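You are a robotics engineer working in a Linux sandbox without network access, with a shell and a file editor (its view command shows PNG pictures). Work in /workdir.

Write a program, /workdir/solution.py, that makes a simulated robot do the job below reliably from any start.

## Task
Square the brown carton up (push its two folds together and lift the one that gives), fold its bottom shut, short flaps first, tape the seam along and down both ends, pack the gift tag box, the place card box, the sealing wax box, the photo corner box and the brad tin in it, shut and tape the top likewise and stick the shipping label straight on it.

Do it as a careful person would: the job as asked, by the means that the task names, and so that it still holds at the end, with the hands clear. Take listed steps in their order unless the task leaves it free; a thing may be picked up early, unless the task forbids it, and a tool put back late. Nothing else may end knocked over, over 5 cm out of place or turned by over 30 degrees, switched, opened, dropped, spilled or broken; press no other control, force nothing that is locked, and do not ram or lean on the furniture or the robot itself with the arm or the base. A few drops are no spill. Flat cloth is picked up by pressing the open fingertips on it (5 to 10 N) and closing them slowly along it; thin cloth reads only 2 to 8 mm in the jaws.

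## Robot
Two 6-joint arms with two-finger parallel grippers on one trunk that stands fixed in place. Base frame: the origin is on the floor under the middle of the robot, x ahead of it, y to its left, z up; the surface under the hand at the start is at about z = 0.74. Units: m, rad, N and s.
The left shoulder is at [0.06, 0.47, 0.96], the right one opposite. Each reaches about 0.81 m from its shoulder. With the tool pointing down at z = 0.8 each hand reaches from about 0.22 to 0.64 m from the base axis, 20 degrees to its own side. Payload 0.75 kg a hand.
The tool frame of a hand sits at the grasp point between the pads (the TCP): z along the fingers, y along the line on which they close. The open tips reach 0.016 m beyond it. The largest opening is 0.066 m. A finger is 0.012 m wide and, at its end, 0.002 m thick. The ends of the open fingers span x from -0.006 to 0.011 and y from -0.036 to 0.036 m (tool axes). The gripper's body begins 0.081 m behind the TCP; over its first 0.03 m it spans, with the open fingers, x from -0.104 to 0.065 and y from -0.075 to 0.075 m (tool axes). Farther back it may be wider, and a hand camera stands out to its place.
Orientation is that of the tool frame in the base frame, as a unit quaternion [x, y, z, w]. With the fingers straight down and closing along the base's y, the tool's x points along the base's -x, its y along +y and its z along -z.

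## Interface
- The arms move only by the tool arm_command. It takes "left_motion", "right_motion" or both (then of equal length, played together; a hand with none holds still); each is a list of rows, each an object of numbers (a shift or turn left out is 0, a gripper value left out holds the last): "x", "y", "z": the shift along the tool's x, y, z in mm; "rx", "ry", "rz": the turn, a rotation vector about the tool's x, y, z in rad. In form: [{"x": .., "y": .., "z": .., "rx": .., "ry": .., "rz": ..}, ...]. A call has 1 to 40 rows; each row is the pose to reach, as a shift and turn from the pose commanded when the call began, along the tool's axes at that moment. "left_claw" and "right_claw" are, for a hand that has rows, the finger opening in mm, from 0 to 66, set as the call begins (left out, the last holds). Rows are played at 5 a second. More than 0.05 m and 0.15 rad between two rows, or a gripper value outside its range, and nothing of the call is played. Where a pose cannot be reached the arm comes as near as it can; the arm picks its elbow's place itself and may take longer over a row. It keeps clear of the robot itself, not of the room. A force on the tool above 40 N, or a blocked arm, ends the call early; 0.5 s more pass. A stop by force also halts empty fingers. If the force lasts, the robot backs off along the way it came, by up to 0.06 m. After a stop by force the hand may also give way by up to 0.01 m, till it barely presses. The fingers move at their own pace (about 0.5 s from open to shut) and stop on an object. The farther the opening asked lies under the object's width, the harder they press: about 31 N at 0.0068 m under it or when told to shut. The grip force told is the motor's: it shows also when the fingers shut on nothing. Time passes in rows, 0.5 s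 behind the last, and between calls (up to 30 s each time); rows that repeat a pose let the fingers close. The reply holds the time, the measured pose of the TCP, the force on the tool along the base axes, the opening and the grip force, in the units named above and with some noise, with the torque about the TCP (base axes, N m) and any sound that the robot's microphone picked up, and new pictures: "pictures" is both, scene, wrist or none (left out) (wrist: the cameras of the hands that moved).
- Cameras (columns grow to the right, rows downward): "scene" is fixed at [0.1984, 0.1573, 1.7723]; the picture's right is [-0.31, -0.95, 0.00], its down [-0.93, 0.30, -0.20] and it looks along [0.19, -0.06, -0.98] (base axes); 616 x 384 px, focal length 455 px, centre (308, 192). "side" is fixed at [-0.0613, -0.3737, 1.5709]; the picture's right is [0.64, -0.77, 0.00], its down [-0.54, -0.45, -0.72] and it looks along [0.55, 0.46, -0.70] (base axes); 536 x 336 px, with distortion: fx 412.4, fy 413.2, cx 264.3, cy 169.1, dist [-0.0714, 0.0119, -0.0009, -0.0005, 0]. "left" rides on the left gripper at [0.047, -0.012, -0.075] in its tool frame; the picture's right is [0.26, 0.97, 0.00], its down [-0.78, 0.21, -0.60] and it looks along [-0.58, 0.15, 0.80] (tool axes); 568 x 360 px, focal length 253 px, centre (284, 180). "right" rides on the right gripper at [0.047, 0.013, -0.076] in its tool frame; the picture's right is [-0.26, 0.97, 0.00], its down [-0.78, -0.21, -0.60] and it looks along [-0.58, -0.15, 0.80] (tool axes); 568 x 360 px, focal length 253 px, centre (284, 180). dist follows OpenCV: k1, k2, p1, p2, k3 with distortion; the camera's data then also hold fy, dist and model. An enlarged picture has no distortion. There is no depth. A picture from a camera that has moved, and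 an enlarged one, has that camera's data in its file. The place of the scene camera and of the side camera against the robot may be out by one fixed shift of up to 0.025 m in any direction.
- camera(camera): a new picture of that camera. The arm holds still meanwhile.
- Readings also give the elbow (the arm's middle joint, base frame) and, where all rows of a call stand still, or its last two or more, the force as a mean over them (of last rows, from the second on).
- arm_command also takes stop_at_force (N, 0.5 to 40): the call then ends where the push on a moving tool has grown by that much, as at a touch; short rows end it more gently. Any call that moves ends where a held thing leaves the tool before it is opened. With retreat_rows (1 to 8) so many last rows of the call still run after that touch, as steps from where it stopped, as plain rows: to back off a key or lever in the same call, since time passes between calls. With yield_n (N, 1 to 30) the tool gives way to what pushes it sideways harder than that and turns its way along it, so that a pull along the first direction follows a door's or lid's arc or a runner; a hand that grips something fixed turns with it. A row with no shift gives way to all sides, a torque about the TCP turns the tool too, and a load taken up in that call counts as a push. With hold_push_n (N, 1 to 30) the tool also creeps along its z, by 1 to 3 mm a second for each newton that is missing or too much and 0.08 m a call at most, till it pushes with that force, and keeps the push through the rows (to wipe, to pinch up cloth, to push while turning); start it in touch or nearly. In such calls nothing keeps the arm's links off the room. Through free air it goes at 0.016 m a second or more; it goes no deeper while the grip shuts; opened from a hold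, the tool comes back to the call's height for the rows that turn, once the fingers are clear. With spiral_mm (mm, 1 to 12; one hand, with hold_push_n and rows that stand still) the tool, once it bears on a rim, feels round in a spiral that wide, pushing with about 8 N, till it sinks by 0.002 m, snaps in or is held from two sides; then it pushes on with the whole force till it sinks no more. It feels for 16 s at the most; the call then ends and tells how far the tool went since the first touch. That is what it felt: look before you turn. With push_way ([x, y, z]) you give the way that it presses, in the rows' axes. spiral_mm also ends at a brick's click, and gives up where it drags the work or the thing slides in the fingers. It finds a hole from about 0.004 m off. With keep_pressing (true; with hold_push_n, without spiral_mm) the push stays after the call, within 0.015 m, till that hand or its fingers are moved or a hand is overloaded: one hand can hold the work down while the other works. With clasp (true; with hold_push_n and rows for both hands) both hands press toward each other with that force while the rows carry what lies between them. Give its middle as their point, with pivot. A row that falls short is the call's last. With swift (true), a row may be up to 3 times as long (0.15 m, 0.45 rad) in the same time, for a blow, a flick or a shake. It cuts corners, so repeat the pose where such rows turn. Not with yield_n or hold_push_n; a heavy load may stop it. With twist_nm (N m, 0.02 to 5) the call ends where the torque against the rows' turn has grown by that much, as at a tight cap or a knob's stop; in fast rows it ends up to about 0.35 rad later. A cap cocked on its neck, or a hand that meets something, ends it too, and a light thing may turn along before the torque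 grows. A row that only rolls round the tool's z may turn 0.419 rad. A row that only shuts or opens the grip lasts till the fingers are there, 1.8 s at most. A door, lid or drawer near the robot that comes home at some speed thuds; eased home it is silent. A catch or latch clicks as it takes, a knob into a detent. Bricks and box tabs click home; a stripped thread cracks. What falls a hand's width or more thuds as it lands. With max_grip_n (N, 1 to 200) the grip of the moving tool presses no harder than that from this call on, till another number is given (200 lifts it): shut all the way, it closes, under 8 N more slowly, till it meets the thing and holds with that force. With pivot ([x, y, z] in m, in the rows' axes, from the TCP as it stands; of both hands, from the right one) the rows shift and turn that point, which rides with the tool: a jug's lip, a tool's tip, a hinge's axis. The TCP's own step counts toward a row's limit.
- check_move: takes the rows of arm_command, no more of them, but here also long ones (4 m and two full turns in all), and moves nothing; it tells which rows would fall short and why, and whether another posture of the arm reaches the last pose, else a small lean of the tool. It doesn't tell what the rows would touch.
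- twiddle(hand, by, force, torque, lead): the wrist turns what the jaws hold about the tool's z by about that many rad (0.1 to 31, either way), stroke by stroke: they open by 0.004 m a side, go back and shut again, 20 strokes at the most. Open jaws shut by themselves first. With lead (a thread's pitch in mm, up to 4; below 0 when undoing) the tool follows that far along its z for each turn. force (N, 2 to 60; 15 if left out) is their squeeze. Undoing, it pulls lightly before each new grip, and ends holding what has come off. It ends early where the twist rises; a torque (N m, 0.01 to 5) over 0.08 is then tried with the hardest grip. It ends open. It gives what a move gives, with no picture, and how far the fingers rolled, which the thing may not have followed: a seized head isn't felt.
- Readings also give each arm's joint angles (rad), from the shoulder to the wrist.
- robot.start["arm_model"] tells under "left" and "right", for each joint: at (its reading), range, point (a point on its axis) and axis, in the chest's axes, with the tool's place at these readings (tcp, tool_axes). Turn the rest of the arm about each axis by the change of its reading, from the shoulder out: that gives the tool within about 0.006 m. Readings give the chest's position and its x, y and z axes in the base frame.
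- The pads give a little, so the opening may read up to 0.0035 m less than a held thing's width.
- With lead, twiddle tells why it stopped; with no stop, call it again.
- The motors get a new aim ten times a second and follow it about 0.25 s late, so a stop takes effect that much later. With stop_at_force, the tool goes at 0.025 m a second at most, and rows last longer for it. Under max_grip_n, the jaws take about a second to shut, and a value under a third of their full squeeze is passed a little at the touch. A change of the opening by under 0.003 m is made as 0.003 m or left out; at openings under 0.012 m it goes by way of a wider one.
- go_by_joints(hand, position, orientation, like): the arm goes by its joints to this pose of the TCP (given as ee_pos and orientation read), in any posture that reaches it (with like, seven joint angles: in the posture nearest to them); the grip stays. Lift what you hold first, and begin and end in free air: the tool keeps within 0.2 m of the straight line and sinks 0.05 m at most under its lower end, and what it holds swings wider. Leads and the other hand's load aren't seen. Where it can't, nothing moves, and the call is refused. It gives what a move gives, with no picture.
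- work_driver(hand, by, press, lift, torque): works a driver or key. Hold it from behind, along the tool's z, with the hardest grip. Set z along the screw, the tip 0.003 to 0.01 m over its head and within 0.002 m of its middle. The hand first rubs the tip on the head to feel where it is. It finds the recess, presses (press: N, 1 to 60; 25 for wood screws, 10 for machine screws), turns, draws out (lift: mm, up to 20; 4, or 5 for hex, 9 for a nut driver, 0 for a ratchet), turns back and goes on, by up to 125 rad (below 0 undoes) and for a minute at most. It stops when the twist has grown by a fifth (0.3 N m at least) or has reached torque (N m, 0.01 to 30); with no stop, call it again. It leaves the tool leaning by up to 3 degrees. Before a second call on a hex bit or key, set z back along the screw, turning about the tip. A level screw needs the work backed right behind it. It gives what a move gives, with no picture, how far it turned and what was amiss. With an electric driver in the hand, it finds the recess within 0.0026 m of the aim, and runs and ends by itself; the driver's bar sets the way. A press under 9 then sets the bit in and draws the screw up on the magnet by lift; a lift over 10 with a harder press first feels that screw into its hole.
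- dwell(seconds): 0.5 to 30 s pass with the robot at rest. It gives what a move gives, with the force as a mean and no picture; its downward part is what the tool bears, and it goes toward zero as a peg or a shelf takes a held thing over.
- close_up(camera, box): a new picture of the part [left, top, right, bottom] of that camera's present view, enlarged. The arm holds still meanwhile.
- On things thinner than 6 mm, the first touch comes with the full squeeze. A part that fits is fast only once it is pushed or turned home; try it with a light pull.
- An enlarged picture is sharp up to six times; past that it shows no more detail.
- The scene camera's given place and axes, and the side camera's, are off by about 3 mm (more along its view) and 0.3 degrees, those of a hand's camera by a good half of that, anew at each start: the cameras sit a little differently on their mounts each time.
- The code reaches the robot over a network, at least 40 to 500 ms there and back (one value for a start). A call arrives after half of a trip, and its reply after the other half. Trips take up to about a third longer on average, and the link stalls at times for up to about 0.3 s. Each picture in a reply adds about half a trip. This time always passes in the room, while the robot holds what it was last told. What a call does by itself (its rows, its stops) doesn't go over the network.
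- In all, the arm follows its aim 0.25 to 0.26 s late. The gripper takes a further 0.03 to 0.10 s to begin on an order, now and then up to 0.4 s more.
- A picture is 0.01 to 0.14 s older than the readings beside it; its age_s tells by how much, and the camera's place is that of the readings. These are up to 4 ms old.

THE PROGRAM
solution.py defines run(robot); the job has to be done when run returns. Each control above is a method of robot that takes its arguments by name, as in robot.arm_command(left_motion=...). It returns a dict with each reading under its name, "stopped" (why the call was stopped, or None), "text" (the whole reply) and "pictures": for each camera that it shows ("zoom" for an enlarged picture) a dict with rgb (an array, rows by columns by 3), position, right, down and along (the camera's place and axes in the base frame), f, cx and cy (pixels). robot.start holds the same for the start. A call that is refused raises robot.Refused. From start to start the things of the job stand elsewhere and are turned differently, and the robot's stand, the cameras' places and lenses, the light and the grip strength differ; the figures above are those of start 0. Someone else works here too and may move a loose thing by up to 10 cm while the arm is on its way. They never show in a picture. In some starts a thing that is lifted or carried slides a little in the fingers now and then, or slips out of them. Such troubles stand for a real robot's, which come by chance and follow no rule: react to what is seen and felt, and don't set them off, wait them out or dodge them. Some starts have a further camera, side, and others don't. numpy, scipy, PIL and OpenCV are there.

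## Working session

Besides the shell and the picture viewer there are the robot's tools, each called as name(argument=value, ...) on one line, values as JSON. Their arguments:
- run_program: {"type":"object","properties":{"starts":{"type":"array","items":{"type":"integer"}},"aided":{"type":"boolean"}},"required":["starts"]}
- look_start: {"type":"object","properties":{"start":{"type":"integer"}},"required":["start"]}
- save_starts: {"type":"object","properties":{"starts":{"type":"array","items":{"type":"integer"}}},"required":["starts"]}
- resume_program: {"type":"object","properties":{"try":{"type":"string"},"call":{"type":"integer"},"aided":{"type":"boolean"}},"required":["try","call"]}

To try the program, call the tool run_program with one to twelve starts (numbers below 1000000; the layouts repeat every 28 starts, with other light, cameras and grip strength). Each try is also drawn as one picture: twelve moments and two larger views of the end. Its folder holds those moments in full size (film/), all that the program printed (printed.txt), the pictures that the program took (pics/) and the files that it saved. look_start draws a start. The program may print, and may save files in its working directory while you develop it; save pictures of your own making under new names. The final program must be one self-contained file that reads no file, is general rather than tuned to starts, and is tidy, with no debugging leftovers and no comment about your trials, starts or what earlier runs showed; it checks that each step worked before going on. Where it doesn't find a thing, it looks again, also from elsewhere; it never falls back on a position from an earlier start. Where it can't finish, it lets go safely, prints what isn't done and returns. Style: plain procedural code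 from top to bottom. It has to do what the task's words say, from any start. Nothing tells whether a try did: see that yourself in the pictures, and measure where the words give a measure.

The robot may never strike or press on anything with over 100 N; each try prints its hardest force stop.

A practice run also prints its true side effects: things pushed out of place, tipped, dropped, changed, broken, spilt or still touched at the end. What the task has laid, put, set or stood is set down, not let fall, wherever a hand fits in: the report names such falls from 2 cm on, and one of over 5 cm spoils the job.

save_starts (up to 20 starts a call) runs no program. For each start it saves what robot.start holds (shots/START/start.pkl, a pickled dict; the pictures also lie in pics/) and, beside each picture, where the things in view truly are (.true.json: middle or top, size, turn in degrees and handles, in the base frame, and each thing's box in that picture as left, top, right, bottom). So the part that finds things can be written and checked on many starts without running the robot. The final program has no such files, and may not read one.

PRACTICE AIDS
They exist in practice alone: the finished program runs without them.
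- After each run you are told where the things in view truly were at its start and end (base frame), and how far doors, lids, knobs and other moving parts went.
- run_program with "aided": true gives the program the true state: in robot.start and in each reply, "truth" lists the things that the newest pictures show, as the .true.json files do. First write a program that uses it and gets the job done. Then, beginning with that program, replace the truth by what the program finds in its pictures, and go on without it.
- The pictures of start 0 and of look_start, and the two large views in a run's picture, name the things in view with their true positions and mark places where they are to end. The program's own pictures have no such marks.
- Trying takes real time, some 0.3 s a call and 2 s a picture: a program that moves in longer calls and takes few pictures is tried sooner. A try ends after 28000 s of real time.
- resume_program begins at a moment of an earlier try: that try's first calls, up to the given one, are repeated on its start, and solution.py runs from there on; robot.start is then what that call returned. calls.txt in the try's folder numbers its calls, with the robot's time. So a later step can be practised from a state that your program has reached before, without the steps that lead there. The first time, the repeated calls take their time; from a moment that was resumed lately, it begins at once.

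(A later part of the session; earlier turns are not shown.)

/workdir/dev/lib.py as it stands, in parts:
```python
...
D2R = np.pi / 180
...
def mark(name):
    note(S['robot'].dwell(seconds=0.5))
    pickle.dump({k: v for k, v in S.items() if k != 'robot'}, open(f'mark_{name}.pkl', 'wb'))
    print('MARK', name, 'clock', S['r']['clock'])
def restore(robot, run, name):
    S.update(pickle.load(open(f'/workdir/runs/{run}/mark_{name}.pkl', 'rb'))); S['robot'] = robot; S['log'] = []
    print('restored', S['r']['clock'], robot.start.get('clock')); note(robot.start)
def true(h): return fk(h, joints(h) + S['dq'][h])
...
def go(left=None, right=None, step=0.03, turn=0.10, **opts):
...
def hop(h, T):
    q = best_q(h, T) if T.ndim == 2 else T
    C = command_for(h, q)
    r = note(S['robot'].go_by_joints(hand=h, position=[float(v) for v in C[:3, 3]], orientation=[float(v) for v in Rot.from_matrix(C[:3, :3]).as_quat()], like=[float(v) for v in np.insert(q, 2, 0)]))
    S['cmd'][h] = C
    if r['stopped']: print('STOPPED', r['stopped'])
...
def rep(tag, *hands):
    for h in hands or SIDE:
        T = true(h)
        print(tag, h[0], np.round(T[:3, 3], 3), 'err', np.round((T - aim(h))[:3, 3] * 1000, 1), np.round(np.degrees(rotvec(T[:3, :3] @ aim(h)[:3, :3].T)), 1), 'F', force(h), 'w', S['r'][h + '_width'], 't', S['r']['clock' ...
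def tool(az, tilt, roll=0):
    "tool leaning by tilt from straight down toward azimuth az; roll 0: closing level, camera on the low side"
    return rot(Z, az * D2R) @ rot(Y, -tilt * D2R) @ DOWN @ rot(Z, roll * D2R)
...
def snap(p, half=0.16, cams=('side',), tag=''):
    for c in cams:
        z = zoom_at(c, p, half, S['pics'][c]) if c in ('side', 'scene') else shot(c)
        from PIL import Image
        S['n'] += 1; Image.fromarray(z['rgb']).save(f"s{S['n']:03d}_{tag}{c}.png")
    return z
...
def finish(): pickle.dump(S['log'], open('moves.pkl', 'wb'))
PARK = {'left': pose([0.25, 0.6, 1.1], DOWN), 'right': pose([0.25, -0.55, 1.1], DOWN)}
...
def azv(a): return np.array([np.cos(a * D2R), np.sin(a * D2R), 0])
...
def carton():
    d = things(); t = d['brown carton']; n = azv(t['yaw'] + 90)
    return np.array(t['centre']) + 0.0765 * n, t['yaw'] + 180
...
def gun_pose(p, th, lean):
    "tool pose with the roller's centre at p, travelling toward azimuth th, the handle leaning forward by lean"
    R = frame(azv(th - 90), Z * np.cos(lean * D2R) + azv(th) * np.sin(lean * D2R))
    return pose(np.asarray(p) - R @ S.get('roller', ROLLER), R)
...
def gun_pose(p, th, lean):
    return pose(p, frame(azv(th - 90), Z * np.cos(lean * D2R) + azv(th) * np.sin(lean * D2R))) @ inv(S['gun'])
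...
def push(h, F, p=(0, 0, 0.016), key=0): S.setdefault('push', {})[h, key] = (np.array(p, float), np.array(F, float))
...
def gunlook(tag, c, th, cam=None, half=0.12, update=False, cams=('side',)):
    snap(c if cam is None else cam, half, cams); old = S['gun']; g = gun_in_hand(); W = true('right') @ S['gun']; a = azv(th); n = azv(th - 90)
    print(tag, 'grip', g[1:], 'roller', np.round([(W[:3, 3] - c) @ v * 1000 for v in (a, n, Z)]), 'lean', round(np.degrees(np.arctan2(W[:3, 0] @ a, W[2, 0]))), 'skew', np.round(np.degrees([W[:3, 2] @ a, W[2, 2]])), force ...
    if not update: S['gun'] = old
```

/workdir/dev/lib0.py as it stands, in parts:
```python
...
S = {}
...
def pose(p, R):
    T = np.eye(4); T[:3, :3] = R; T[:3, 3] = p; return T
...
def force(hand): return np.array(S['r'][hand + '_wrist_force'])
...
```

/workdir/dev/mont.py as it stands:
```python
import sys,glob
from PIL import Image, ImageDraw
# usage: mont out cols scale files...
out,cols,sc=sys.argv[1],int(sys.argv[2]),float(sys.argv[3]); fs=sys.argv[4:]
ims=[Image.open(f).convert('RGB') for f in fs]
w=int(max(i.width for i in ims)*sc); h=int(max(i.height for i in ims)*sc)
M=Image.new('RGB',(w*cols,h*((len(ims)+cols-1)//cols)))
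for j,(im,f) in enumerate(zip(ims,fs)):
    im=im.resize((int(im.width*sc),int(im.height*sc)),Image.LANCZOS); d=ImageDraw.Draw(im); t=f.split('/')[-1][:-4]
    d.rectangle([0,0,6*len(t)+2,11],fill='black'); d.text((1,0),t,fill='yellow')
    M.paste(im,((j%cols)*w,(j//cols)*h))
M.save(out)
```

resume_program(try="050_start5", call=141, aided=true)

```text
start 5: the program crashed; ended at 266 s after 15 calls; force stops 0; side effects: order tape gun is still touched; picture: runs/053_start5/film.png
truly, at the start (base frame, m): brown carton middle [0.43, 0.09, 0.742], turned -90.0 degrees; gift tag box middle [0.52, 0.39, 0.759], turned -93.0 degrees; brown carton inside top [0.388, 0.09, 0.818], turned -90.0 degrees; place card box middle [0.52, 0.3, 0.76], turned -87.0 degrees; sealing wax box middle [0.385, 0.39, 0.757], turned -87.0 degrees; photo corner box middle [0.41, 0.3, 0.758], turned -93.0 degrees; brad tin middle [0.33, 0.3, 0.756], turned -90.0 degrees; shipping label middle [0.414, -0.425, 0.815], turned -90.0 degrees; brown carton back bottom flap middle [0.344, -0.06, 0.751], turned to 0.0 degrees (shut 90.0, open 0.0); brown carton back wall middle [0.43, -0.06, 0.751], turned to 178.0 degrees (shut 90.0, open 0.0); order tray middle [0.435, 0.345, 0.745], turned -90.0 degrees; brown carton front bottom flap middle [0.344, 0.09, 0.742], turned to 0.0 degrees (shut 90.0, open 0.0); brown carton back top flap middle [0.517, -0.06, 0.751], turned to 0.0 degrees (shut 90.0, open 0.0); brown carton left bottom flap middle [0.348, 0.125, 0.748], turned to 0.0 degrees (shut 90.0, open 0.0); brown carton left wall middle [0.43, 0.125, 0.748], turned to 2.0 degrees (shut 90.0, open 0.0); blue tape gun middle [0.446, -0.265, 0.769], turned 0.0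 degrees
truly, at the end (base frame, m): brown carton middle [0.378, -0.038, 0.864], turned -52.0 degrees; gift tag box middle [0.52, 0.39, 0.759], turned -93.0 degrees; brown carton inside top [0.438, 0.009, 0.906], turned -52.0 degrees; place card box middle [0.52, 0.3, 0.76], turned -87.0 degrees; sealing wax box middle [0.385, 0.39, 0.757], turned -87.0 degrees; photo corner box middle [0.41, 0.3, 0.758], turned -93.0 degrees; brad tin middle [0.33, 0.3, 0.756], turned -90.0 degrees; shipping label middle [0.414, -0.425, 0.815], turned -90.0 degrees; blue tape gun middle [0.354, 0.125, 1.034], turned -53.0 degrees; brown carton left bottom flap middle [0.394, 0.064, 0.905], turned to 95.5 degrees (shut 90.0, open 0.0); brown carton left wall middle [0.372, 0.095, 0.864], turned to 87.5 degrees (shut 90.0, open 0.0); brown carton back bottom flap middle [0.473, 0.028, 0.912], turned to 90.4 degrees (shut 90.0, open 0.0); brown carton front bottom flap middle [0.408, -0.015, 0.912], turned to 90.4 degrees (shut 90.0, open 0.0); brown carton back wall middle [0.503, 0.051, 0.864], turned to 92.5 degrees (shut 90.0, open 0.0); brown carton right bottom flap middle [0.487, -0.051, 0.906], turned to 94.1 degrees (shut 90.0, open 0.0); brown carton back top flap middle [0.502, 0.051, 0.778], turned to 0.7 degrees (shut 90.0, open 0.0)
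truly, parts that move: brown carton back bottom flap turns from 90 (shut) to 0 (open) degrees: 0 at the start, 0 to 90.4 on the way, 90.4 at the end; brown carton back wall turns from 90 (shut) to 0 (open) degrees: 178 at the start, 92.5 to 178 on the way, 92.5 at the end; brown carton front bottom flap turns from 90 (shut) to 0 (open) degrees: 0 at the start, 0 to 90.5 on the way, 90.4 at the end; brown carton back top flap turns from 90 (shut) to 0 (open) degrees: 0 at the start, 0 to 0.7 on the way, 0.7 at the end; brown carton left bottom flap turns from 90 (shut) to 0 (open) degrees: 0 at the start, 0 to 95.6 on the way, 95.5 at the end; brown carton left wall turns from 90 (shut) to 0 (open) degrees: 2 at the start, 2 to 87.5 on the way, 87.5 at the end; brown carton right bottom flap turns from 90 (shut) to 0 (open) degrees: 94.1 at the start, 94.1 to 94.1 on the way, 94.1 at the end; brown carton left top flap turns from 90 (shut) to 0 (open) degrees: -0 at the start, -0 to -0 on the way, -0 at the end
restored 249.6 249.6
(0.028, 0.02) grip (30.8, 0.4) roller [172.   2. -18.] lean 4 skew [-1.  0.] [ -5.3 -20.2  -8.9] [0.4383 0.0091] 128.0
(0.038, 0.012) grip (30.4, -0.1) roller [171.  -2. -37.] lean 5 skew [ 0. -1.] [ 3.5 12.3 -0.1] [0.4383 0.0091] 128.0
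(0.042, 0.007) grip (31.2, 0.2) roller [168.   2. -48.] lean 4 skew [0. 0.] [ 6.5 23.1 -1.7] [0.4383 0.0091] 128.0
(0.044, 0.003) grip (31.2, 0.1) roller [165.   3. -48.] lean 4 skew [0. 0.] [ 5.9 24.4 -1.5] [0.4383 0.0091] 128.0
(0.046, 0.0) grip (30.4, 0.2) roller [166.  -0. -48.] lean 4 skew [-0. -0.] [ 5.8 23.7 -1. ] [0.4383 0.0091] 128.0
(0.048, -0.003) grip (30.8, 0.1) roller [166.   1. -47.] lean 4 skew [0. 0.] [ 5.7 23.8 -0.6] [0.4383 0.0091] 128.0
[ 1.2731  0.6111  1.058  -0.8609  0.7595  0.9905]
away grip (30.5, 0.1) roller [180.   5. -25.] lean 6 skew [-1. -0.] [ -3.  -34.8 -10.7] [0.4383 0.0091] 128.0
Traceback (most recent call last):
  File "solution.py", line 15, in run
    go(right=G(0.2, 0.1, 0)); go(right=G(0.0, 0.15, 0)); gunlook('up', c, th, c + 0.1 * a, 0.09, cams=('side', 'scene'))
    ~~^^^^^^^^^^^^^^^^^^^^^^
  File "/workdir/dev/lib.py", line 73, in go
    for j in range(k): qs[h].append(solve(h, between(w[i], w[i + 1], (j + 1) / k), qs[h][-1]))
                                    ~~~~~^^^^^^^^^^^^^^^^^^^^^^^^^^^^^^^^^^^^^^^^^^^^^^^^^^^^
  File "/workdir/dev/lib.py", line 29, in solve
    if q is None: raise ValueError(f'out of reach {h} {T[:3,3]} {T[:3,2]}')
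                  ^^^^^^^^^^^^^^^^^^^^^^^^^^^^^^^^^^^^^^^^^^^^^^^^^^^^^^^^^
ValueError: out of reach right [0.3354 0.1464 1.1672] [ 0.6757  0.5232 -0.5193]
```

```bash
cd /workdir; python dev/mont.py tmp/m.png 3 0.75 $(ls runs/053_start5/s0*.png | tail -n 6)
```

```text
(no output)
```

View /workdir/tmp/m.png

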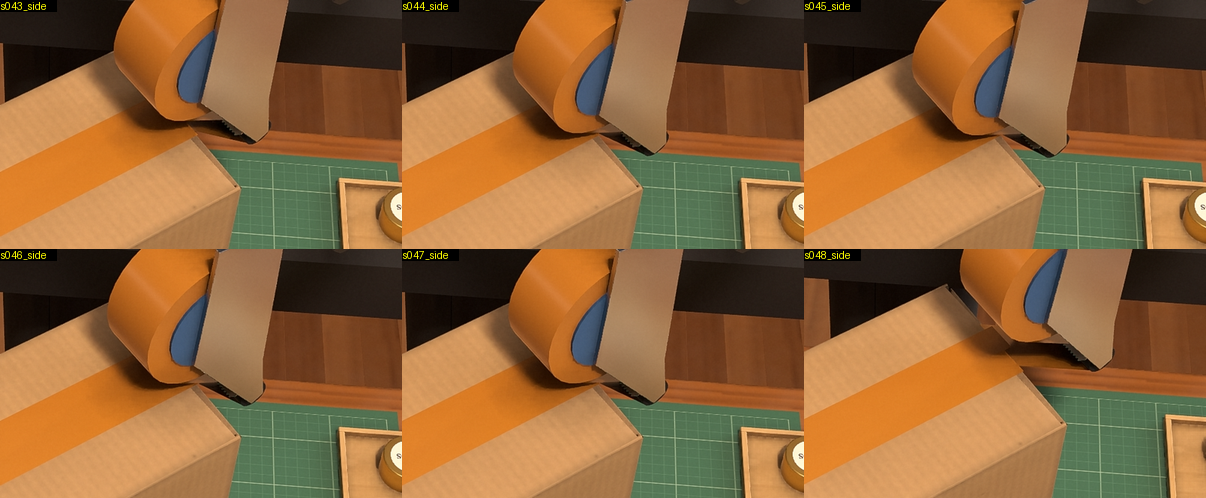

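```bash
cd /workdir; cat > solution.py <<'EOF'
import sys; sys.path.insert(0, '/workdir/dev')
from lib import *
def run(robot):
    restore(robot, '050_start5', 'end')
    c, th = carton(); c[2] = 0.9135; a = azv(th); c -= 0.003 * a
    G = lambda s, z, lean: gun_pose(c + s * a + z * Z, th, lean)
    def E(l, m, lean):
        u, t = 0.012 + 0.79 * l - 0.61 * m, 0.025 + 0.61 * l + 0.79 * m; L = lean * D2R
        return G(0.1135 - u * np.sin(L) + t * np.cos(L), -u * np.cos(L) - t * np.sin(L), lean)
    hop('left', PARK['left'])
    push('right', 0 * Z); go(right=G(0.15, 0.008, 0), step=0.008)
    for l, m in ((0.028, 0.02), (0.038, 0.008), (0.041, 0.002), (0.044, -0.002), (0.047, -0.006), (0.05, -0.01)):
        go(right=E(l, m, 10), step=0.005); gunlook((l, m), c, th, c + 0.12 * a, 0.07); rep('', 'right')
    go(right=G(0.18, -0.05, 10), step=0.005); gunlook('away', c, th, c + 0.1 * a, 0.09)
    go(right=G(0.17, 0.03, 0)); gunlook('up', c, th, c + 0.1 * a, 0.09)
    mark('cut')
    finish()
EOF
```

```text
(no output)
```

resume_program(try="050_start5", call=141, aided=true)

```text
start 5: the program ran to its end; ended at 273 s after 19 calls; force stops 1, the hardest at 40 N; side effects: order tape gun is still touched; picture: runs/054_start5/film.png
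truly, at the start (base frame, m): brown carton middle [0.43, 0.09, 0.742], turned -90.0 degrees; gift tag box middle [0.52, 0.39, 0.759], turned -93.0 degrees; brown carton inside top [0.388, 0.09, 0.818], turned -90.0 degrees; place card box middle [0.52, 0.3, 0.76], turned -87.0 degrees; sealing wax box middle [0.385, 0.39, 0.757], turned -87.0 degrees; photo corner box middle [0.41, 0.3, 0.758], turned -93.0 degrees; brad tin middle [0.33, 0.3, 0.756], turned -90.0 degrees; shipping label middle [0.414, -0.425, 0.815], turned -90.0 degrees; brown carton back bottom flap middle [0.344, -0.06, 0.751], turned to 0.0 degrees (shut 90.0, open 0.0); brown carton back wall middle [0.43, -0.06, 0.751], turned to 178.0 degrees (shut 90.0, open 0.0); order tray middle [0.435, 0.345, 0.745], turned -90.0 degrees; brown carton front bottom flap middle [0.344, 0.09, 0.742], turned to 0.0 degrees (shut 90.0, open 0.0); brown carton back top flap middle [0.517, -0.06, 0.751], turned to 0.0 degrees (shut 90.0, open 0.0); brown carton left bottom flap middle [0.348, 0.125, 0.748], turned to 0.0 degrees (shut 90.0, open 0.0); brown carton left wall middle [0.43, 0.125, 0.748], turned to 2.0 degrees (shut 90.0, open 0.0); blue tape gun middle [0.446, -0.265, 0.769], turned 0.0 degrees
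truly, at the end (base frame, m): brown carton middle [0.388, -0.051, 0.864], turned -51.0 degrees; gift tag box middle [0.52, 0.39, 0.759], turned -93.0 degrees; brown carton inside top [0.448, -0.003, 0.906], turned -51.0 degrees; place card box middle [0.52, 0.3, 0.76], turned -87.0 degrees; sealing wax box middle [0.385, 0.39, 0.757], turned -87.0 degrees; photo corner box middle [0.41, 0.3, 0.758], turned -93.0 degrees; brad tin middle [0.33, 0.3, 0.756], turned -90.0 degrees; shipping label middle [0.414, -0.425, 0.815], turned -90.0 degrees; blue tape gun middle [0.35, 0.125, 1.004], turned -71.0 degrees; brown carton left bottom flap middle [0.403, 0.051, 0.905], turned to 95.5 degrees (shut 90.0, open 0.0); brown carton left wall middle [0.38, 0.082, 0.864], turned to 87.5 degrees (shut 90.0, open 0.0); brown carton back bottom flap middle [0.482, 0.016, 0.912], turned to 90.3 degrees (shut 90.0, open 0.0); brown carton front bottom flap middle [0.418, -0.027, 0.912], turned to 90.4 degrees (shut 90.0, open 0.0); brown carton back wall middle [0.512, 0.04, 0.864], turned to 92.5 degrees (shut 90.0, open 0.0); brown carton left top flap middle [0.38, 0.082, 0.782], turned to -0.0 degrees (shut 90.0, open 0.0); brown carton right bottom flap middle [0.498, -0.062, 0.906], turned to 94.1 degrees (shut 90.0, open 0.0)
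truly, parts that move: brown carton back bottom flap turns from 90 (shut) to 0 (open) degrees: 0 at the start, 0 to 90.4 on the way, 90.3 at the end; brown carton back wall turns from 90 (shut) to 0 (open) degrees: 178 at the start, 92.5 to 178 on the way, 92.5 at the end; brown carton front bottom flap turns from 90 (shut) to 0 (open) degrees: 0 at the start, 0 to 90.5 on the way, 90.4 at the end; brown carton back top flap turns from 90 (shut) to 0 (open) degrees: 0 at the start, 0 to 0 on the way, 0 at the end; brown carton left bottom flap turns from 90 (shut) to 0 (open) degrees: 0 at the start, 0 to 95.5 on the way, 95.5 at the end; brown carton left wall turns from 90 (shut) to 0 (open) degrees: 2 at the start, 2 to 87.5 on the way, 87.5 at the end; brown carton right bottom flap turns from 90 (shut) to 0 (open) degrees: 94.1 at the start, 94.1 to 94.1 on the way, 94.1 at the end; brown carton left top flap turns from 90 (shut) to 0 (open) degrees: -0 at the start, -0 to -0 on the way, -0 at the end
restored 249.6 249.6
(0.028, 0.02) grip (30.8, -0.1) roller [167.   2. -24.] lean 10 skew [-0.  0.] [ -4.3 -22.3  -8.5] [0.4383 0.0091] 128.0
 r [0.338 0.142 1.072] err [-0.  -0.6  8.6] [ 0.5 -0.6 -0.1] F [ -4.3 -22.3  -8.5] w 0.0219 t 257.6
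(0.038, 0.008) grip (31.4, 0.2) roller [162.   3. -46.] lean 9 skew [-0.  0.] [ 6.5 26.2 -2. ] [0.4383 0.0091] 128.0
 r [0.344 0.138 1.05 ] err [ 1.9 -0.2  0.7] [ 0.  -0.2 -0.1] F [ 6.5 26.2 -2. ] w 0.0219 t 259.7
(0.041, 0.002) grip (30.9, 0.4) roller [160.   1. -51.] lean 9 skew [-0. -0.] [ 7.4 25.3 -2.5] [0.4383 0.0091] 128.0
 r [0.345 0.135 1.045] err [ 0.1 -0.1  1.3] [ 0.1 -0.1 -0.1] F [ 7.4 25.3 -2.5] w 0.0219 t 261.4
(0.044, -0.002) grip (30.8, 0.5) roller [161.   1. -51.] lean 9 skew [0. 0.] [ 5.9 26.2 -0.4] [0.4383 0.0091] 128.0
 r [0.344 0.135 1.045] err [-1.8  1.7  5.7] [ 0.6 -0.3  0.2] F [ 5.9 26.2 -0.4] w 0.0219 t 263.0
(0.047, -0.006) grip (30.7, -0.2) roller [160.   1. -51.] lean 9 skew [0. 1.] [ 4.8 24.4  0.1] [0.4383 0.0091] 128.0
 r [0.343 0.134 1.045] err [-3.9  2.5 10.4] [ 1.2 -0.4  0.4] F [ 4.8 24.4  0.1] w 0.0219 t 264.5
(0.05, -0.01) grip (31.2, -0.1) roller [155.   2. -60.] lean 9 skew [0. 1.] [ 5.6 23.7 -2.3] [ 0.4475 -0.0029] 129.0
 r [0.347 0.13  1.036] err [-1.5  0.7  6. ] [ 0.7 -0.3  0.1] F [ 5.6 23.7 -2.3] w 0.0219 t 266.1
TEXT 268.8 ['heard: snap']
away grip (30.8, -0.1) roller [181.   1. -42.] lean 9 skew [-0.  0.] [ -5.  -23.5  -9.6] [ 0.4475 -0.0029] 129.0
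STOPPED stopped in row 4 (right hand): the force on the tool passed its limit at 40 N (the readings are from after the stop); the commanded pose is now the measured one
up grip (30.5, 0.5) roller [180.  -4. -56.] lean 7 skew [-0. -3.] [2.5 5.1 0. ] [ 0.4475 -0.0029] 129.0
MARK cut clock 272.6
```

```bash
cd /workdir; python dev/mont.py tmp/m.png 3 0.75 $(ls runs/054_start5/s0*.png | tail -n 6)
```

```text
(no output)
```

View /workdir/tmp/m.png

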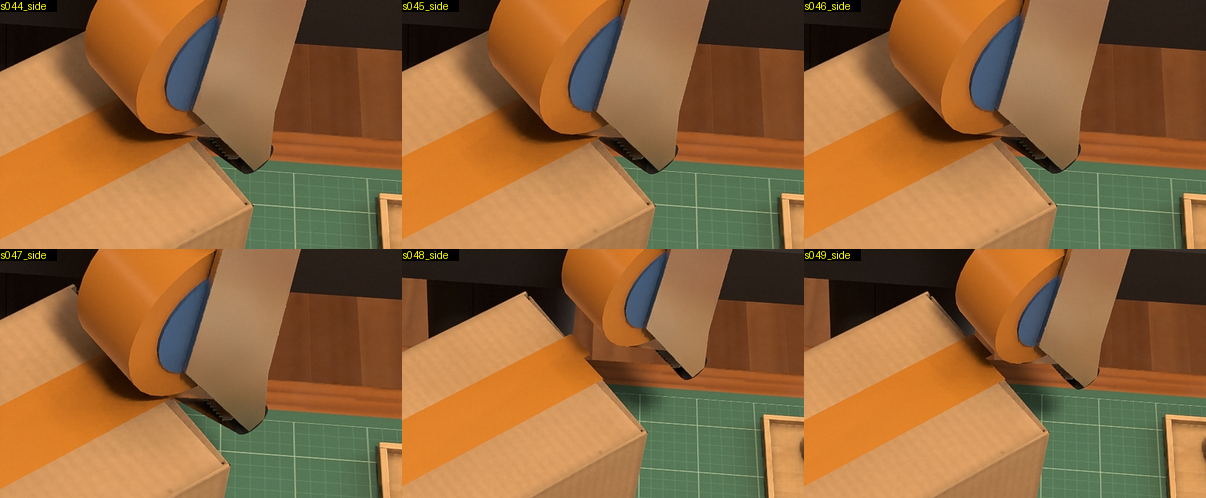

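```bash
cd /workdir
cat > solution.py <<'EOF'
import sys; sys.path.insert(0, '/workdir/dev')
from lib import *
def run(robot):
    restore(robot, '050_start5', 'end')
    c, th = carton(); c[2] = 0.9135; a = azv(th); c -= 0.003 * a
    G = lambda s, z, lean: gun_pose(c + s * a + z * Z, th, lean)
    def P(span, al, lean):
        b = (al + lean) * D2R - np.arcsin(0.0125 / span)
        return G(0.1135 + span * np.cos(b), -span * np.sin(b), lean)
    def say(tag):
        W = true('right') @ S['gun']; d = W[:3, 3] - c - 0.1135 * a; s, z = d @ a, d[2]; sp = np.hypot(s, z); L = np.degrees(np.arctan2(W[:3, 0] @ a, W[2, 0]))
        print(tag, 'span', round(sp * 1000), 'alpha', round(np.degrees(np.arctan2(-z, s) + np.arcsin(0.0125 / sp)) - L), force('right'))
    hop('left', PARK['left'])
    push('right', 0 * Z); go(right=G(0.135, 0.01, -8), step=0.008)
    for sp, al in ((0.035, 40), (0.045, 42), (0.055, 43), (0.065, 43), (0.075, 43), (0.085, 43), (0.095, 42)):
        go(right=P(sp, al, -8), step=0.005); say((sp, al))
    gunlook('away', c, th, c + 0.12 * a, 0.09)
    go(right=G(0.17, 0.03, -15)); gunlook('up', c, th, c + 0.1 * a, 0.09)
    finish()
EOF
```

```text
(no output)
```

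resume_program(try="050_start5", call=141, aided=true)

```text
start 5: the program ran to its end; ended at 266 s after 12 calls; force stops 0; side effects: order tape gun is still touched; picture: runs/055_start5/film.png
truly, at the start (base frame, m): brown carton middle [0.43, 0.09, 0.742], turned -90.0 degrees; gift tag box middle [0.52, 0.39, 0.759], turned -93.0 degrees; brown carton inside top [0.388, 0.09, 0.818], turned -90.0 degrees; place card box middle [0.52, 0.3, 0.76], turned -87.0 degrees; sealing wax box middle [0.385, 0.39, 0.757], turned -87.0 degrees; photo corner box middle [0.41, 0.3, 0.758], turned -93.0 degrees; brad tin middle [0.33, 0.3, 0.756], turned -90.0 degrees; shipping label middle [0.414, -0.425, 0.815], turned -90.0 degrees; brown carton back bottom flap middle [0.344, -0.06, 0.751], turned to 0.0 degrees (shut 90.0, open 0.0); brown carton back wall middle [0.43, -0.06, 0.751], turned to 178.0 degrees (shut 90.0, open 0.0); order tray middle [0.435, 0.345, 0.745], turned -90.0 degrees; brown carton front bottom flap middle [0.344, 0.09, 0.742], turned to 0.0 degrees (shut 90.0, open 0.0); brown carton back top flap middle [0.517, -0.06, 0.751], turned to 0.0 degrees (shut 90.0, open 0.0); brown carton left bottom flap middle [0.348, 0.125, 0.748], turned to 0.0 degrees (shut 90.0, open 0.0); brown carton left wall middle [0.43, 0.125, 0.748], turned to 2.0 degrees (shut 90.0, open 0.0); blue tape gun middle [0.446, -0.265, 0.769], turned 0.0 degrees
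truly, at the end (base frame, m): brown carton middle [0.377, -0.038, 0.864], turned -52.0 degrees; gift tag box middle [0.52, 0.39, 0.759], turned -93.0 degrees; brown carton inside top [0.438, 0.01, 0.906], turned -52.0 degrees; place card box middle [0.52, 0.3, 0.76], turned -87.0 degrees; sealing wax box middle [0.385, 0.39, 0.757], turned -87.0 degrees; photo corner box middle [0.41, 0.3, 0.758], turned -93.0 degrees; brad tin middle [0.33, 0.3, 0.756], turned -90.0 degrees; shipping label middle [0.414, -0.425, 0.815], turned -90.0 degrees; blue tape gun middle [0.387, 0.076, 1.068], turned 130.0 degrees; brown carton left bottom flap middle [0.393, 0.065, 0.905], turned to 95.5 degrees (shut 90.0, open 0.0); brown carton back bottom flap middle [0.472, 0.028, 0.912], turned to 90.4 degrees (shut 90.0, open 0.0); brown carton front bottom flap middle [0.407, -0.014, 0.912], turned to 90.5 degrees (shut 90.0, open 0.0); brown carton left wall middle [0.371, 0.096, 0.864], turned to 87.5 degrees (shut 90.0, open 0.0); brown carton right bottom flap middle [0.486, -0.05, 0.906], turned to 93.8 degrees (shut 90.0, open 0.0); brown carton back wall middle [0.502, 0.052, 0.864], turned to 92.5 degrees (shut 90.0, open 0.0); brown carton right wall middle [0.509, -0.081, 0.864], turned to 87.5 degrees (shut 90.0, open 0.0)
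truly, parts that move: brown carton back bottom flap turns from 90 (shut) to 0 (open) degrees: 0 at the start, 0 to 90.4 on the way, 90.4 at the end; brown carton back wall turns from 90 (shut) to 0 (open) degrees: 178 at the start, 92.5 to 178 on the way, 92.5 at the end; brown carton front bottom flap turns from 90 (shut) to 0 (open) degrees: 0 at the start, 0 to 90.5 on the way, 90.5 at the end; brown carton back top flap turns from 90 (shut) to 0 (open) degrees: 0 at the start, 0 to 0 on the way, 0 at the end; brown carton left bottom flap turns from 90 (shut) to 0 (open) degrees: 0 at the start, 0 to 95.5 on the way, 95.5 at the end; brown carton left wall turns from 90 (shut) to 0 (open) degrees: 2 at the start, 2 to 87.5 on the way, 87.5 at the end; brown carton right bottom flap turns from 90 (shut) to 0 (open) degrees: 94.1 at the start, 93.8 to 94.1 on the way, 93.8 at the end; brown carton left top flap turns from 90 (shut) to 0 (open) degrees: -0 at the start, -0 to -0 on the way, -0 at the end
restored 249.6 249.6
(0.035, 40) span 35 alpha 33 [-1.2 -5.7 -2.7]
(0.045, 42) span 43 alpha 41 [ -5.9 -15.5  -5.7]
(0.055, 43) span 52 alpha 36 [ -6.  -15.1  -5.8]
(0.065, 43) span 64 alpha 36 [ -5.1 -16.2  -6.4]
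(0.075, 43) span 72 alpha 38 [ -4.1 -13.5  -5.7]
(0.085, 43) span 82 alpha 39 [ -5.1 -17.6  -6.6]
TEXT 263.7 ['heard: snap']
(0.095, 42) span 90 alpha 38 [ -4.5 -16.9  -6.8]
away grip (30.7, -0.1) roller [200.   1. -33.] lean -9 skew [-0.  0.] [ -4.5 -16.9  -6.8] [0.4373 0.0091] 128.0
up grip (30.6, 0.6) roller [174.  -0.  32.] lean -16 skew [ 0. -1.] [  1.8   2.4 -10.3] [0.4373 0.0091] 128.0
```

```bash
cd /workdir; python dev/mont.py tmp/m.png 2 0.75 $(ls runs/055_start5/s0*.png | tail -n 2)
```

```text
(no output)
```

View /workdir/tmp/m.png

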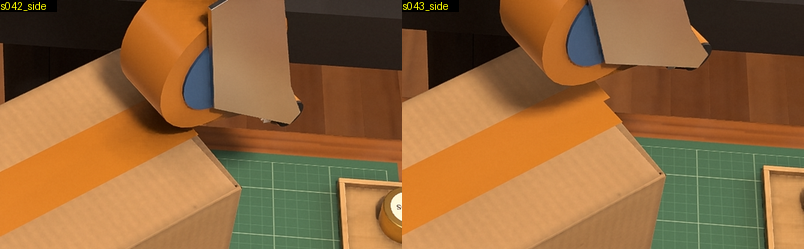

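```bash
cd /workdir; cat > solution.py <<'EOF'
import sys; sys.path.insert(0, '/workdir/dev')
from lib import *
def run(robot):
    restore(robot, '050_start5', 'end')
    c, th = carton(); c[2] = 0.9135; a = azv(th); c -= 0.003 * a
    G = lambda s, z, lean: gun_pose(c + s * a + z * Z, th, lean)
    def P(span, al, lean):
        b = (al + lean) * D2R - np.arcsin(0.0125 / span)
        return G(0.1135 + span * np.cos(b), -span * np.sin(b), lean)
    def say(tag):
        W = true('right') @ S['gun']; d = W[:3, 3] - c - 0.1135 * a; s, z = d @ a, d[2]; sp = np.hypot(s, z); L = np.degrees(np.arctan2(W[:3, 0] @ a, W[2, 0]))
        print(tag, 'span', round(sp * 1000), 'alpha', round(np.degrees(np.arctan2(-z, s) + np.arcsin(0.0125 / sp)) - L), force('right'))
    e = c + 0.14 * a - 0.01 * Z
    R = tool(th + 90, 40, 180) 
    hop('left', pose(e + np.array([0.13, 0.14, 0.05]), tool(th + 100, 75, 180)))
    push('right', 0 * Z); go(right=G(0.135, 0.02, -20), step=0.008)
    for sp, al in ((0.05, 15), (0.07, 15), (0.085, 15), (0.1, 15), (0.115, 15)):
        go(right=P(sp, al, -20), step=0.005); say((sp, al))
    snap(e, cams=('left',))
    for sp, al in ((0.118, 22), (0.121, 27), (0.124, 32), (0.127, 36), (0.13, 40)):
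        go(right=P(sp, al, -20), step=0.005); say((sp, al)); snap(e, cams=('left',))
    go(right=G(0.2, 0.05, -20)); snap(e, cams=('left',))
    finish()
EOF
```

```text
(no output)
```

resume_program(try="050_start5", call=141, aided=true)

```text
start 5: the program ran to its end; ended at 275 s after 20 calls; force stops 0; side effects: order tape gun is still touched; picture: runs/056_start5/film.png
truly, at the start (base frame, m): brown carton middle [0.43, 0.09, 0.742], turned -90.0 degrees; gift tag box middle [0.52, 0.39, 0.759], turned -93.0 degrees; brown carton inside top [0.388, 0.09, 0.818], turned -90.0 degrees; place card box middle [0.52, 0.3, 0.76], turned -87.0 degrees; sealing wax box middle [0.385, 0.39, 0.757], turned -87.0 degrees; photo corner box middle [0.41, 0.3, 0.758], turned -93.0 degrees; brad tin middle [0.33, 0.3, 0.756], turned -90.0 degrees; shipping label middle [0.414, -0.425, 0.815], turned -90.0 degrees; brown carton back bottom flap middle [0.344, -0.06, 0.751], turned to 0.0 degrees (shut 90.0, open 0.0); brown carton back wall middle [0.43, -0.06, 0.751], turned to 178.0 degrees (shut 90.0, open 0.0); order tray middle [0.435, 0.345, 0.745], turned -90.0 degrees; brown carton front bottom flap middle [0.344, 0.09, 0.742], turned to 0.0 degrees (shut 90.0, open 0.0); brown carton back top flap middle [0.517, -0.06, 0.751], turned to 0.0 degrees (shut 90.0, open 0.0); brown carton left bottom flap middle [0.348, 0.125, 0.748], turned to 0.0 degrees (shut 90.0, open 0.0); brown carton left wall middle [0.43, 0.125, 0.748], turned to 2.0 degrees (shut 90.0, open 0.0); blue tape gun middle [0.446, -0.265, 0.769], turned 0.0 degrees
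truly, at the end (base frame, m): brown carton middle [0.378, -0.038, 0.864], turned -52.0 degrees; gift tag box middle [0.52, 0.39, 0.759], turned -93.0 degrees; brown carton inside top [0.438, 0.009, 0.906], turned -52.0 degrees; place card box middle [0.52, 0.3, 0.76], turned -87.0 degrees; sealing wax box middle [0.385, 0.39, 0.757], turned -87.0 degrees; photo corner box middle [0.41, 0.3, 0.758], turned -93.0 degrees; brad tin middle [0.33, 0.3, 0.756], turned -90.0 degrees; shipping label middle [0.414, -0.425, 0.815], turned -90.0 degrees; blue tape gun middle [0.375, 0.089, 1.083], turned 130.0 degrees; brown carton left wall middle [0.372, 0.095, 0.864], turned to 87.5 degrees (shut 90.0, open 0.0); brown carton left bottom flap middle [0.394, 0.064, 0.905], turned to 95.5 degrees (shut 90.0, open 0.0); brown carton back wall middle [0.503, 0.051, 0.864], turned to 92.5 degrees (shut 90.0, open 0.0); order tray middle [0.435, 0.345, 0.745], turned -90.0 degrees; brown carton back bottom flap middle [0.473, 0.027, 0.912], turned to 90.4 degrees (shut 90.0, open 0.0); brown carton front bottom flap middle [0.408, -0.015, 0.912], turned to 90.5 degrees (shut 90.0, open 0.0); brown carton left top flap middle [0.372, 0.095, 0.782], turned to -0.0 degrees (shut 90.0, open 0.0)
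truly, parts that move: brown carton back bottom flap turns from 90 (shut) to 0 (open) degrees: 0 at the start, 0 to 90.4 on the way, 90.4 at the end; brown carton back wall turns from 90 (shut) to 0 (open) degrees: 178 at the start, 92.5 to 178 on the way, 92.5 at the end; brown carton front bottom flap turns from 90 (shut) to 0 (open) degrees: 0 at the start, 0 to 90.5 on the way, 90.5 at the end; brown carton back top flap turns from 90 (shut) to 0 (open) degrees: 0 at the start, 0 to 0 on the way, 0 at the end; brown carton left bottom flap turns from 90 (shut) to 0 (open) degrees: 0 at the start, 0 to 95.5 on the way, 95.5 at the end; brown carton left wall turns from 90 (shut) to 0 (open) degrees: 2 at the start, 2 to 87.5 on the way, 87.5 at the end; brown carton right bottom flap turns from 90 (shut) to 0 (open) degrees: 94.1 at the start, 93.9 to 94.1 on the way, 93.9 at the end; brown carton left top flap turns from 90 (shut) to 0 (open) degrees: -0 at the start, -0 to -0 on the way, -0 at the end
restored 249.6 249.6
(0.05, 15) span 53 alpha 8 [ -5.7 -14.4  -7.2]
(0.07, 15) span 71 alpha 10 [ -6.1 -16.   -7.8]
(0.085, 15) span 87 alpha 10 [ -6.4 -16.   -7.9]
TEXT 261.1 ['heard: snap']
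(0.1, 15) span 102 alpha 12 [ -6.2 -17.1  -8.3]
(0.115, 15) span 117 alpha 12 [ -6.3 -17.2  -8.3]
(0.118, 22) span 119 alpha 18 [0.9 1.1 1.7]
(0.121, 27) span 122 alpha 24 [0.5 1.7 1.5]
(0.124, 32) span 125 alpha 29 [1.  0.9 0.9]
(0.127, 36) span 127 alpha 33 [0.5 1.7 1.6]
(0.13, 40) span 129 alpha 37 [1.6 0.8 1.9]
```

```bash
cd /workdir; python dev/mont.py tmp/m.png 3 0.75 $(ls runs/056_start5/s0*.png | tail -n 6)
```

```text
(no output)
```

View /workdir/tmp/m.png

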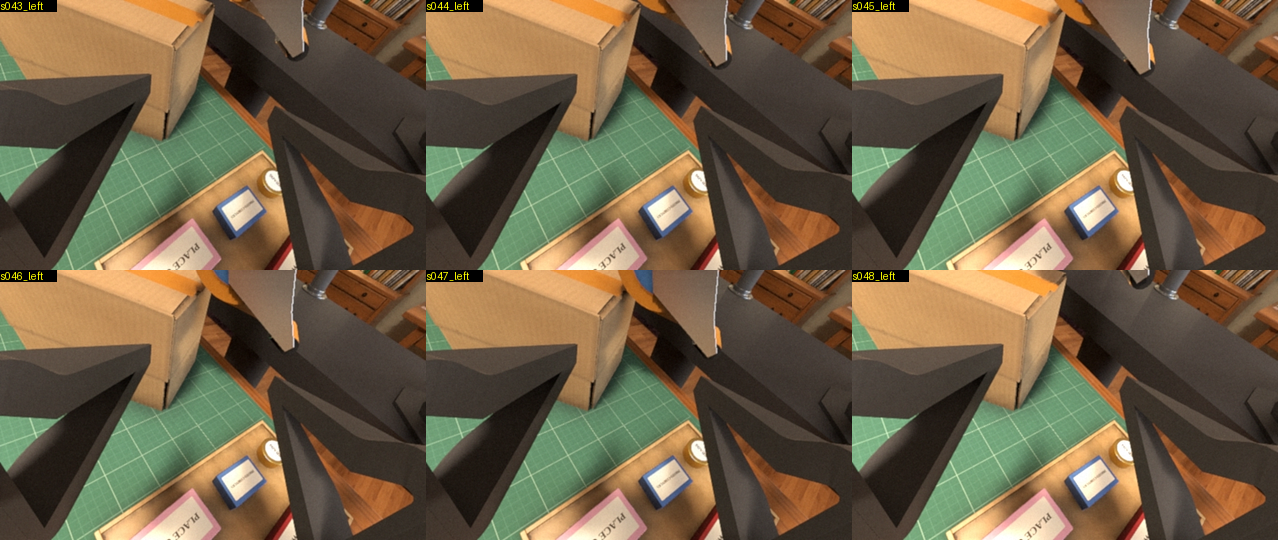

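```bash
cd /workdir
cat dev/grid.py; cat tmp/t1.py tmp/t2.py; cat dev/e2.py | head -40; cat dev/vis.py | head -40
```

```text
from vis import *
from scipy.optimize import least_squares, minimize
from scipy import ndimage as ndi
TABLE=0.7405
def mat_mask(pic):
    c=cv2.GaussianBlur(pic['rgb'].astype(np.float32),(0,0),1.5)
    m=(c[...,1]>c[...,0]*1.12)&(c[...,1]>c[...,2]*1.1)&(c[...,1]>25)
    m=ndi.binary_closing(m,iterations=2); return ndi.binary_erosion(m,iterations=3)
def ridge(pic,s=1.0):
    g=np.log(pic['rgb'].astype(np.float32).sum(2)+10)
    gx=ndi.gaussian_filter(g,s,order=(0,1)); gy=ndi.gaussian_filter(g,s,order=(1,0))
    xx=ndi.gaussian_filter(g,s,order=(0,2)); yy=ndi.gaussian_filter(g,s,order=(2,0)); xy=ndi.gaussian_filter(g,s,order=(1,1))
    lam=(xx+yy)/2-np.sqrt((xx-yy)**2/4+xy**2); a=0.5*np.arctan2(2*xy,xx-yy)+np.pi/2
    nx,ny=np.cos(a),np.sin(a); t=-(gx*nx+gy*ny)/np.minimum(lam,-1e-6)
    m=mat_mask(pic)&(np.abs(t)<0.6)&(lam<-0.004)
    v,u=np.nonzero(m); w=-lam[m]
    return np.c_[u+t[m]*nx[m],v+t[m]*ny[m]],np.c_[-ny[m],nx[m]],w
def campose(pic): return pose(pic['position'],frame(pic['along'],pic['right']))
def with_pose(pic,C): return dict(pic,position=C[:3,3],right=C[:3,0],down=C[:3,1],along=C[:3,2])
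def fit_grid(pic,yaw,org=None,span=7,off=0.0):
    u,t,w=ridge(pic)
    if len(w)<200: return None
    u=u+off
    keep=w>np.percentile(w,60); u,t,w=u[keep],t[keep],w[keep]
    C0=pose([0,0,-TABLE],rot(Z,-yaw))@campose(pic)
    d=np.c_[(u-[pic['cx'],pic['cy']])/pic['f'],np.ones(len(u))]; dt=np.c_[t/pic['f'],np.zeros(len(u))]
    def hit(R,p,d):
        D=d@R.T; return p[:2]-D[:,:2]*p[2]/np.minimum(D[:,2:],-0.05)
    P=hit(C0[:3,:3],C0[:3,3],d); e=hit(C0[:3,:3],C0[:3,3],d+dt)-P; e/=np.linalg.norm(e,axis=1)[:,None]
    k=(np.abs(e[:,0])>np.abs(e[:,1])).astype(int); ok=np.abs(e).max(1)>0.95
    d,k,w=d[ok],k[ok],w[ok]; i=np.arange(len(k)); w=np.minimum(w,np.percentile(w,80))
    def ph(x):
        R=rot(x[:3],1)@C0[:3,:3]; p=C0[:3,3]+[0,0,x[3]]
        z=w*np.exp(2j*np.pi*hit(R,p,d)[i,k]/0.05); return np.array([z[k==0].sum(),z[k==1].sum()])/w.sum()
    rng=np.random.default_rng(0); s=np.radians(span)
    c=rng.uniform(-1,1,(600,4))*[s,s,s,0.025]; sc=[np.abs(ph(x)).sum() for x in c]
    best=min((minimize(lambda x:-np.abs(ph(x*[1,1,1,.3])).sum(),c[j]/[1,1,1,.3],method='Nelder-Mead',options=dict(xatol=1e-3,fatol=1e-3,initial_simplex=c[j]/[1,1,1,.3]+np.r_[np.zeros((1,4)),np.eye(4)*0.02])) for j in np.argsort(sc)[-4:]),key=lambda r:r.fun)
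    x=best.x*[1,1,1,.3]; a=np.angle(ph(x))/2/np.pi*0.05
    x=np.r_[x[:3],-a,x[3]]
    def res(x):
        R=rot(x[:3],1)@C0[:3,:3]; p=C0[:3,3]+x[3:]; P=hit(R,p,d); r=(P[i,k]+0.025)%0.05-0.025
        return r/np.sqrt(((P-p[:2])**2).sum(1)+p[2]**2)*pic['f']
    r=least_squares(res,x,loss='cauchy',f_scale=0.5,x_scale=[1,1,1,.3,.3,.3]); x=r.x
    inl=np.abs(res(x))<1
    cov=np.linalg.pinv(r.jac.T@r.jac)*0.25*10
    if org is not None: x[3:5]=(x[3:5]+org+0.025)%0.05-0.025
    C=pose(C0[:3,3]+x[3:],rot(x[:3],1)@C0[:3,:3])
    return inv(pose([0,0,-TABLE],rot(Z,-yaw)))@C, x, inl.mean(), inl.sum(), np.sqrt(np.diag(cov))
import sys; sys.path.insert(0,'/workdir/dev')
from grid import *
for run,st in (('005_start5',5),('005_start13',13)):
    log=pickle.load(open(f'runs/{run}/log.pkl','rb')); s=pickle.load(open(f'shots/{st}/start.pkl','rb'))
    M={h:inv(pose(s[h+'_ee_pos'],Rot.from_quat(s[h+'_orientation']).as_matrix()))@campose(s['pictures'][h]) for h in SIDE}
    out=[]
    print(log[1][1].keys(), M['right'][:3].ravel())
    print(fit_grid(log[0][2],0,span=1)[1])
    for h,r,p in log[1:]:
        f=fit_grid(p,0,org=np.array([0.04,0.04]))
        if f is None: print('none'); continue
        C,x,inl,n,sd=f
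        T=campose(p)@inv(M[h]); Tt=C@inv(M[h]); q=ik(h,T)
        D=inv(T)@Tt
        out.append((h,q,T,Tt,p,inl,sd,r['cmd']))
        print(h[0],np.round(q,1),'base',np.round(np.degrees(x[:3]),1),'tool',np.round(np.degrees(rotvec(D[:3,:3])),1),'dTCP',np.round((Tt-T)[:3,3]*1000).astype(int),f'{inl:.2f} {np.degrees(sd[:3]).max():.2f}')
    pickle.dump(out,open(f'tmp/{run}.fit','wb'))
import sys; sys.path.insert(0,'/workdir/dev')
from grid import *
def grav(h,q):
    def U(q):
        T=fk(h,q); A=rot(Z,-SIDE[h]*q[0]); e=0.3058*np.sin(1.3748-q[1]); w=e+0.3*np.sin(np.pi/2-q[1]-q[2])
        return 9.8*(0.8*e*0.65+1.0*(e+w)/2+1.0*(w+0.09*T[2,2]-0.01*T[2,0]))
    return -np.array([(U(q+1e-4*v)-U(q-1e-4*v))/2e-4 for v in np.eye(6)])
for run in ('005_start5','005_start13'):
    out=[o for o in pickle.load(open(f'tmp/{run}.fit','rb'))]
    out=[o for o in out if o[5]>0.42 and np.degrees(o[6][:3]).max()<0.2]
    G=[grav(o[0],o[1]) for o in out]
    for mode in (0,1,2):
        def res(x):
            R=[]
            for (h,q,T,Tt,p,inl,sd,cmd),g in zip(out,G):
                j=0 if h=='right' else 6
                dq=x[j:j+6]+(np.array([0,x[15],x[16],x[17],x[17],0])*g if mode else 0)
                M=fk(h,q+dq)
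                if mode==2: M=M@pose(x[18+j:21+j],rot(x[21+j:24+j],1))
                d=(Tt-M)[:3,3]-x[12:15]; d[:2]=(d[:2]+0.025)%0.05-0.025
                R.append(np.r_[d*1000,np.degrees(rotvec(Tt[:3,:3]@M[:3,:3].T))*4])
            return np.r_[np.ravel(R),x[18:]*200,x[15:18]]
        r=least_squares(res,np.zeros(30),loss='cauchy',f_scale=1.5,x_scale=0.01); x=r.x
        R=res(x)[:-15].reshape(-1,6)
        print(run,mode,len(out),'dq R',np.round(np.degrees(x[:6]),1),'L',np.round(np.degrees(x[6:12]),1),'org',np.round(x[12:15]*1000,1),'k deg/Nm',np.round(np.degrees(x[15:18]),2))
        if mode==2: print('  mount',np.round(x[18:]*1000,1))
        print('  med abs',np.round(np.median(np.abs(R),0)/[1,1,1,4,4,4],2),'p90',np.round(np.percentile(np.abs(R),90,0)/[1,1,1,4,4,4],2))
    if run=='005_start5':
      for o,rr in zip(out,R): print('    ',o[0][0],np.round(o[1],1),np.round(rr/[1,1,1,4,4,4],1),'read-cmd',np.round(np.degrees(o[1]-ik(o[0],o[7])),1))
def run(robot):
    begin(robot)
    rng = np.random.default_rng(1)
    park = {'left': pose([0.25, 0.6, 1.1], DOWN), 'right': pose([0.25, -0.55, 1.1], DOWN)}
    for h in SIDE: jump(h, park[h])
    log = [('scene', None, shot('scene'))]
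    for h in ('right', 'left'):
        Ts = []
        while len(Ts) < 22:
            p = np.array([rng.uniform(0.28, 0.5), SIDE[h] * rng.uniform(-0.05, 0.3), rng.uniform(0.88, 1.05)])
            d = p - [0.06, 0.47 * SIDE[h], 0.96]; az = np.arctan2(d[1], d[0]) + rng.uniform(-1.0, 1.0)
            tilt = rng.uniform(0, 1.5)
            R = rot(Z, az) @ rot(Y, -tilt) @ DOWN @ rot(Z, rng.uniform(-2.9, 2.9))
            T = pose(p, R); q = ik(h, T)
            if margin(q) < 0.1 or q[2] < 0.4: continue
            C = T @ CAM[h]
            ax = C[:3, :3] @ unit([0, -0.3, 1])
            if ax[2] > -0.5: continue
            g = C[:3, 3] + ax * (0.74 - C[2, 3]) / ax[2]
            if not (0.3 < g[0] < 0.62 and -0.25 < g[1] < 0.22): continue
            Ts.append((q[5], T))
        for _, T in sorted(Ts, key=lambda a: a[0]):
            try: jump(h, T)
            except robot.Refused as e: print(e); continue
            p = shot(h); log.append((h, dict(S['r'], pictures=None, cmd=T), p))
        jump(h, park[h])
    pickle.dump(log, open('log.pkl', 'wb'))
import sys; sys.path.insert(0,'/workdir/dev')
from lib0 import *
from PIL import Image
def load(f):
    f=f[:-4] if f.endswith('.png') else f
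    p=json.load(open(f+'.json')); p={k:(np.array(v) if isinstance(v,list) else v) for k,v in p.items()}
    p['rgb']=np.array(Image.open(f+'.png').convert('RGB')); return p
def ray(pic,u):
    u=np.asarray(u,float)
    return pic['along']+(u[...,:1]-pic['cx'])/pic['f']*pic['right']+(u[...,1:]-pic['cy'])/pic['f']*pic['down']
def onplane(pic,u,z):
    d=ray(pic,u); return pic['position']+d*((z-pic['position'][2])/d[...,2:])
def rect(pic,z,x0,x1,y0,y1,res=0.001,grid=0.05):
    xs=np.arange(x1,x0,-res); ys=np.arange(y1,y0,-res)
    P=np.stack(np.broadcast_arrays(xs[:,None],ys[None,:],z),-1)
    u=project(pic,P).astype(np.float32)
    im=cv2.remap(pic['rgb'],u[...,0],u[...,1],cv2.INTER_CUBIC)
    if grid:
        for x in np.arange(np.ceil(x0/grid)*grid,x1,grid):
            r=int(round((x1-x)/res)); im[r:r+1,::4]=(255,255,0); cv2.putText(im,f'{x:.2f}',(0,r),0,0.35,(255,255,0))
        for y in np.arange(np.ceil(y0/grid)*grid,y1,grid):
            c=int(round((y1-y)/res)); im[::4,c:c+1]=(255,255,0); cv2.putText(im,f'{y:.2f}',(c,10),0,0.35,(255,255,0))
    return im
def save(im,f='/workdir/tmp/a.png'): Image.fromarray(im).save(f)
```

```bash
cd /workdir; python dev/mont.py tmp/m.png 4 0.55 $(for i in 0 1 2 3 4 5 6 7 8 9 10 11 12 13 14 15; do echo shots/$i/pics/000_scene.png; done); cat tmp/tab.py | head -30
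```

```text
import json,pickle,glob,numpy as np
def things(i):
    d={}
    for f in glob.glob(f'shots/{i}/pics/*.true.json'):
        for t in json.load(open(f))['things']: d[t['name']]=t
    return d
if __name__=='__main__':
  for i in range(40):
    d=things(i); s=pickle.load(open(f'shots/{i}/start.pkl','rb'))
    def g(n):
        t=d.get(n)
        if not t: return '-'
        return f"{t.get('centre',t.get('top'))} {t.get('yaw')}"
    print(i, 'in',g('brown carton inside'),d.get('brown carton inside',{}).get('size'),'gun',g('blue tape gun'),'lab',g('shipping label'),'tray',g('order tray'), list(s['pictures']), s['chest position'], np.round(s['pictures']['scene']['position'],2), s['pictures']['scene']['f'])
  names=set()
  for i in range(40): names|=set(things(i))
  print(names)
```

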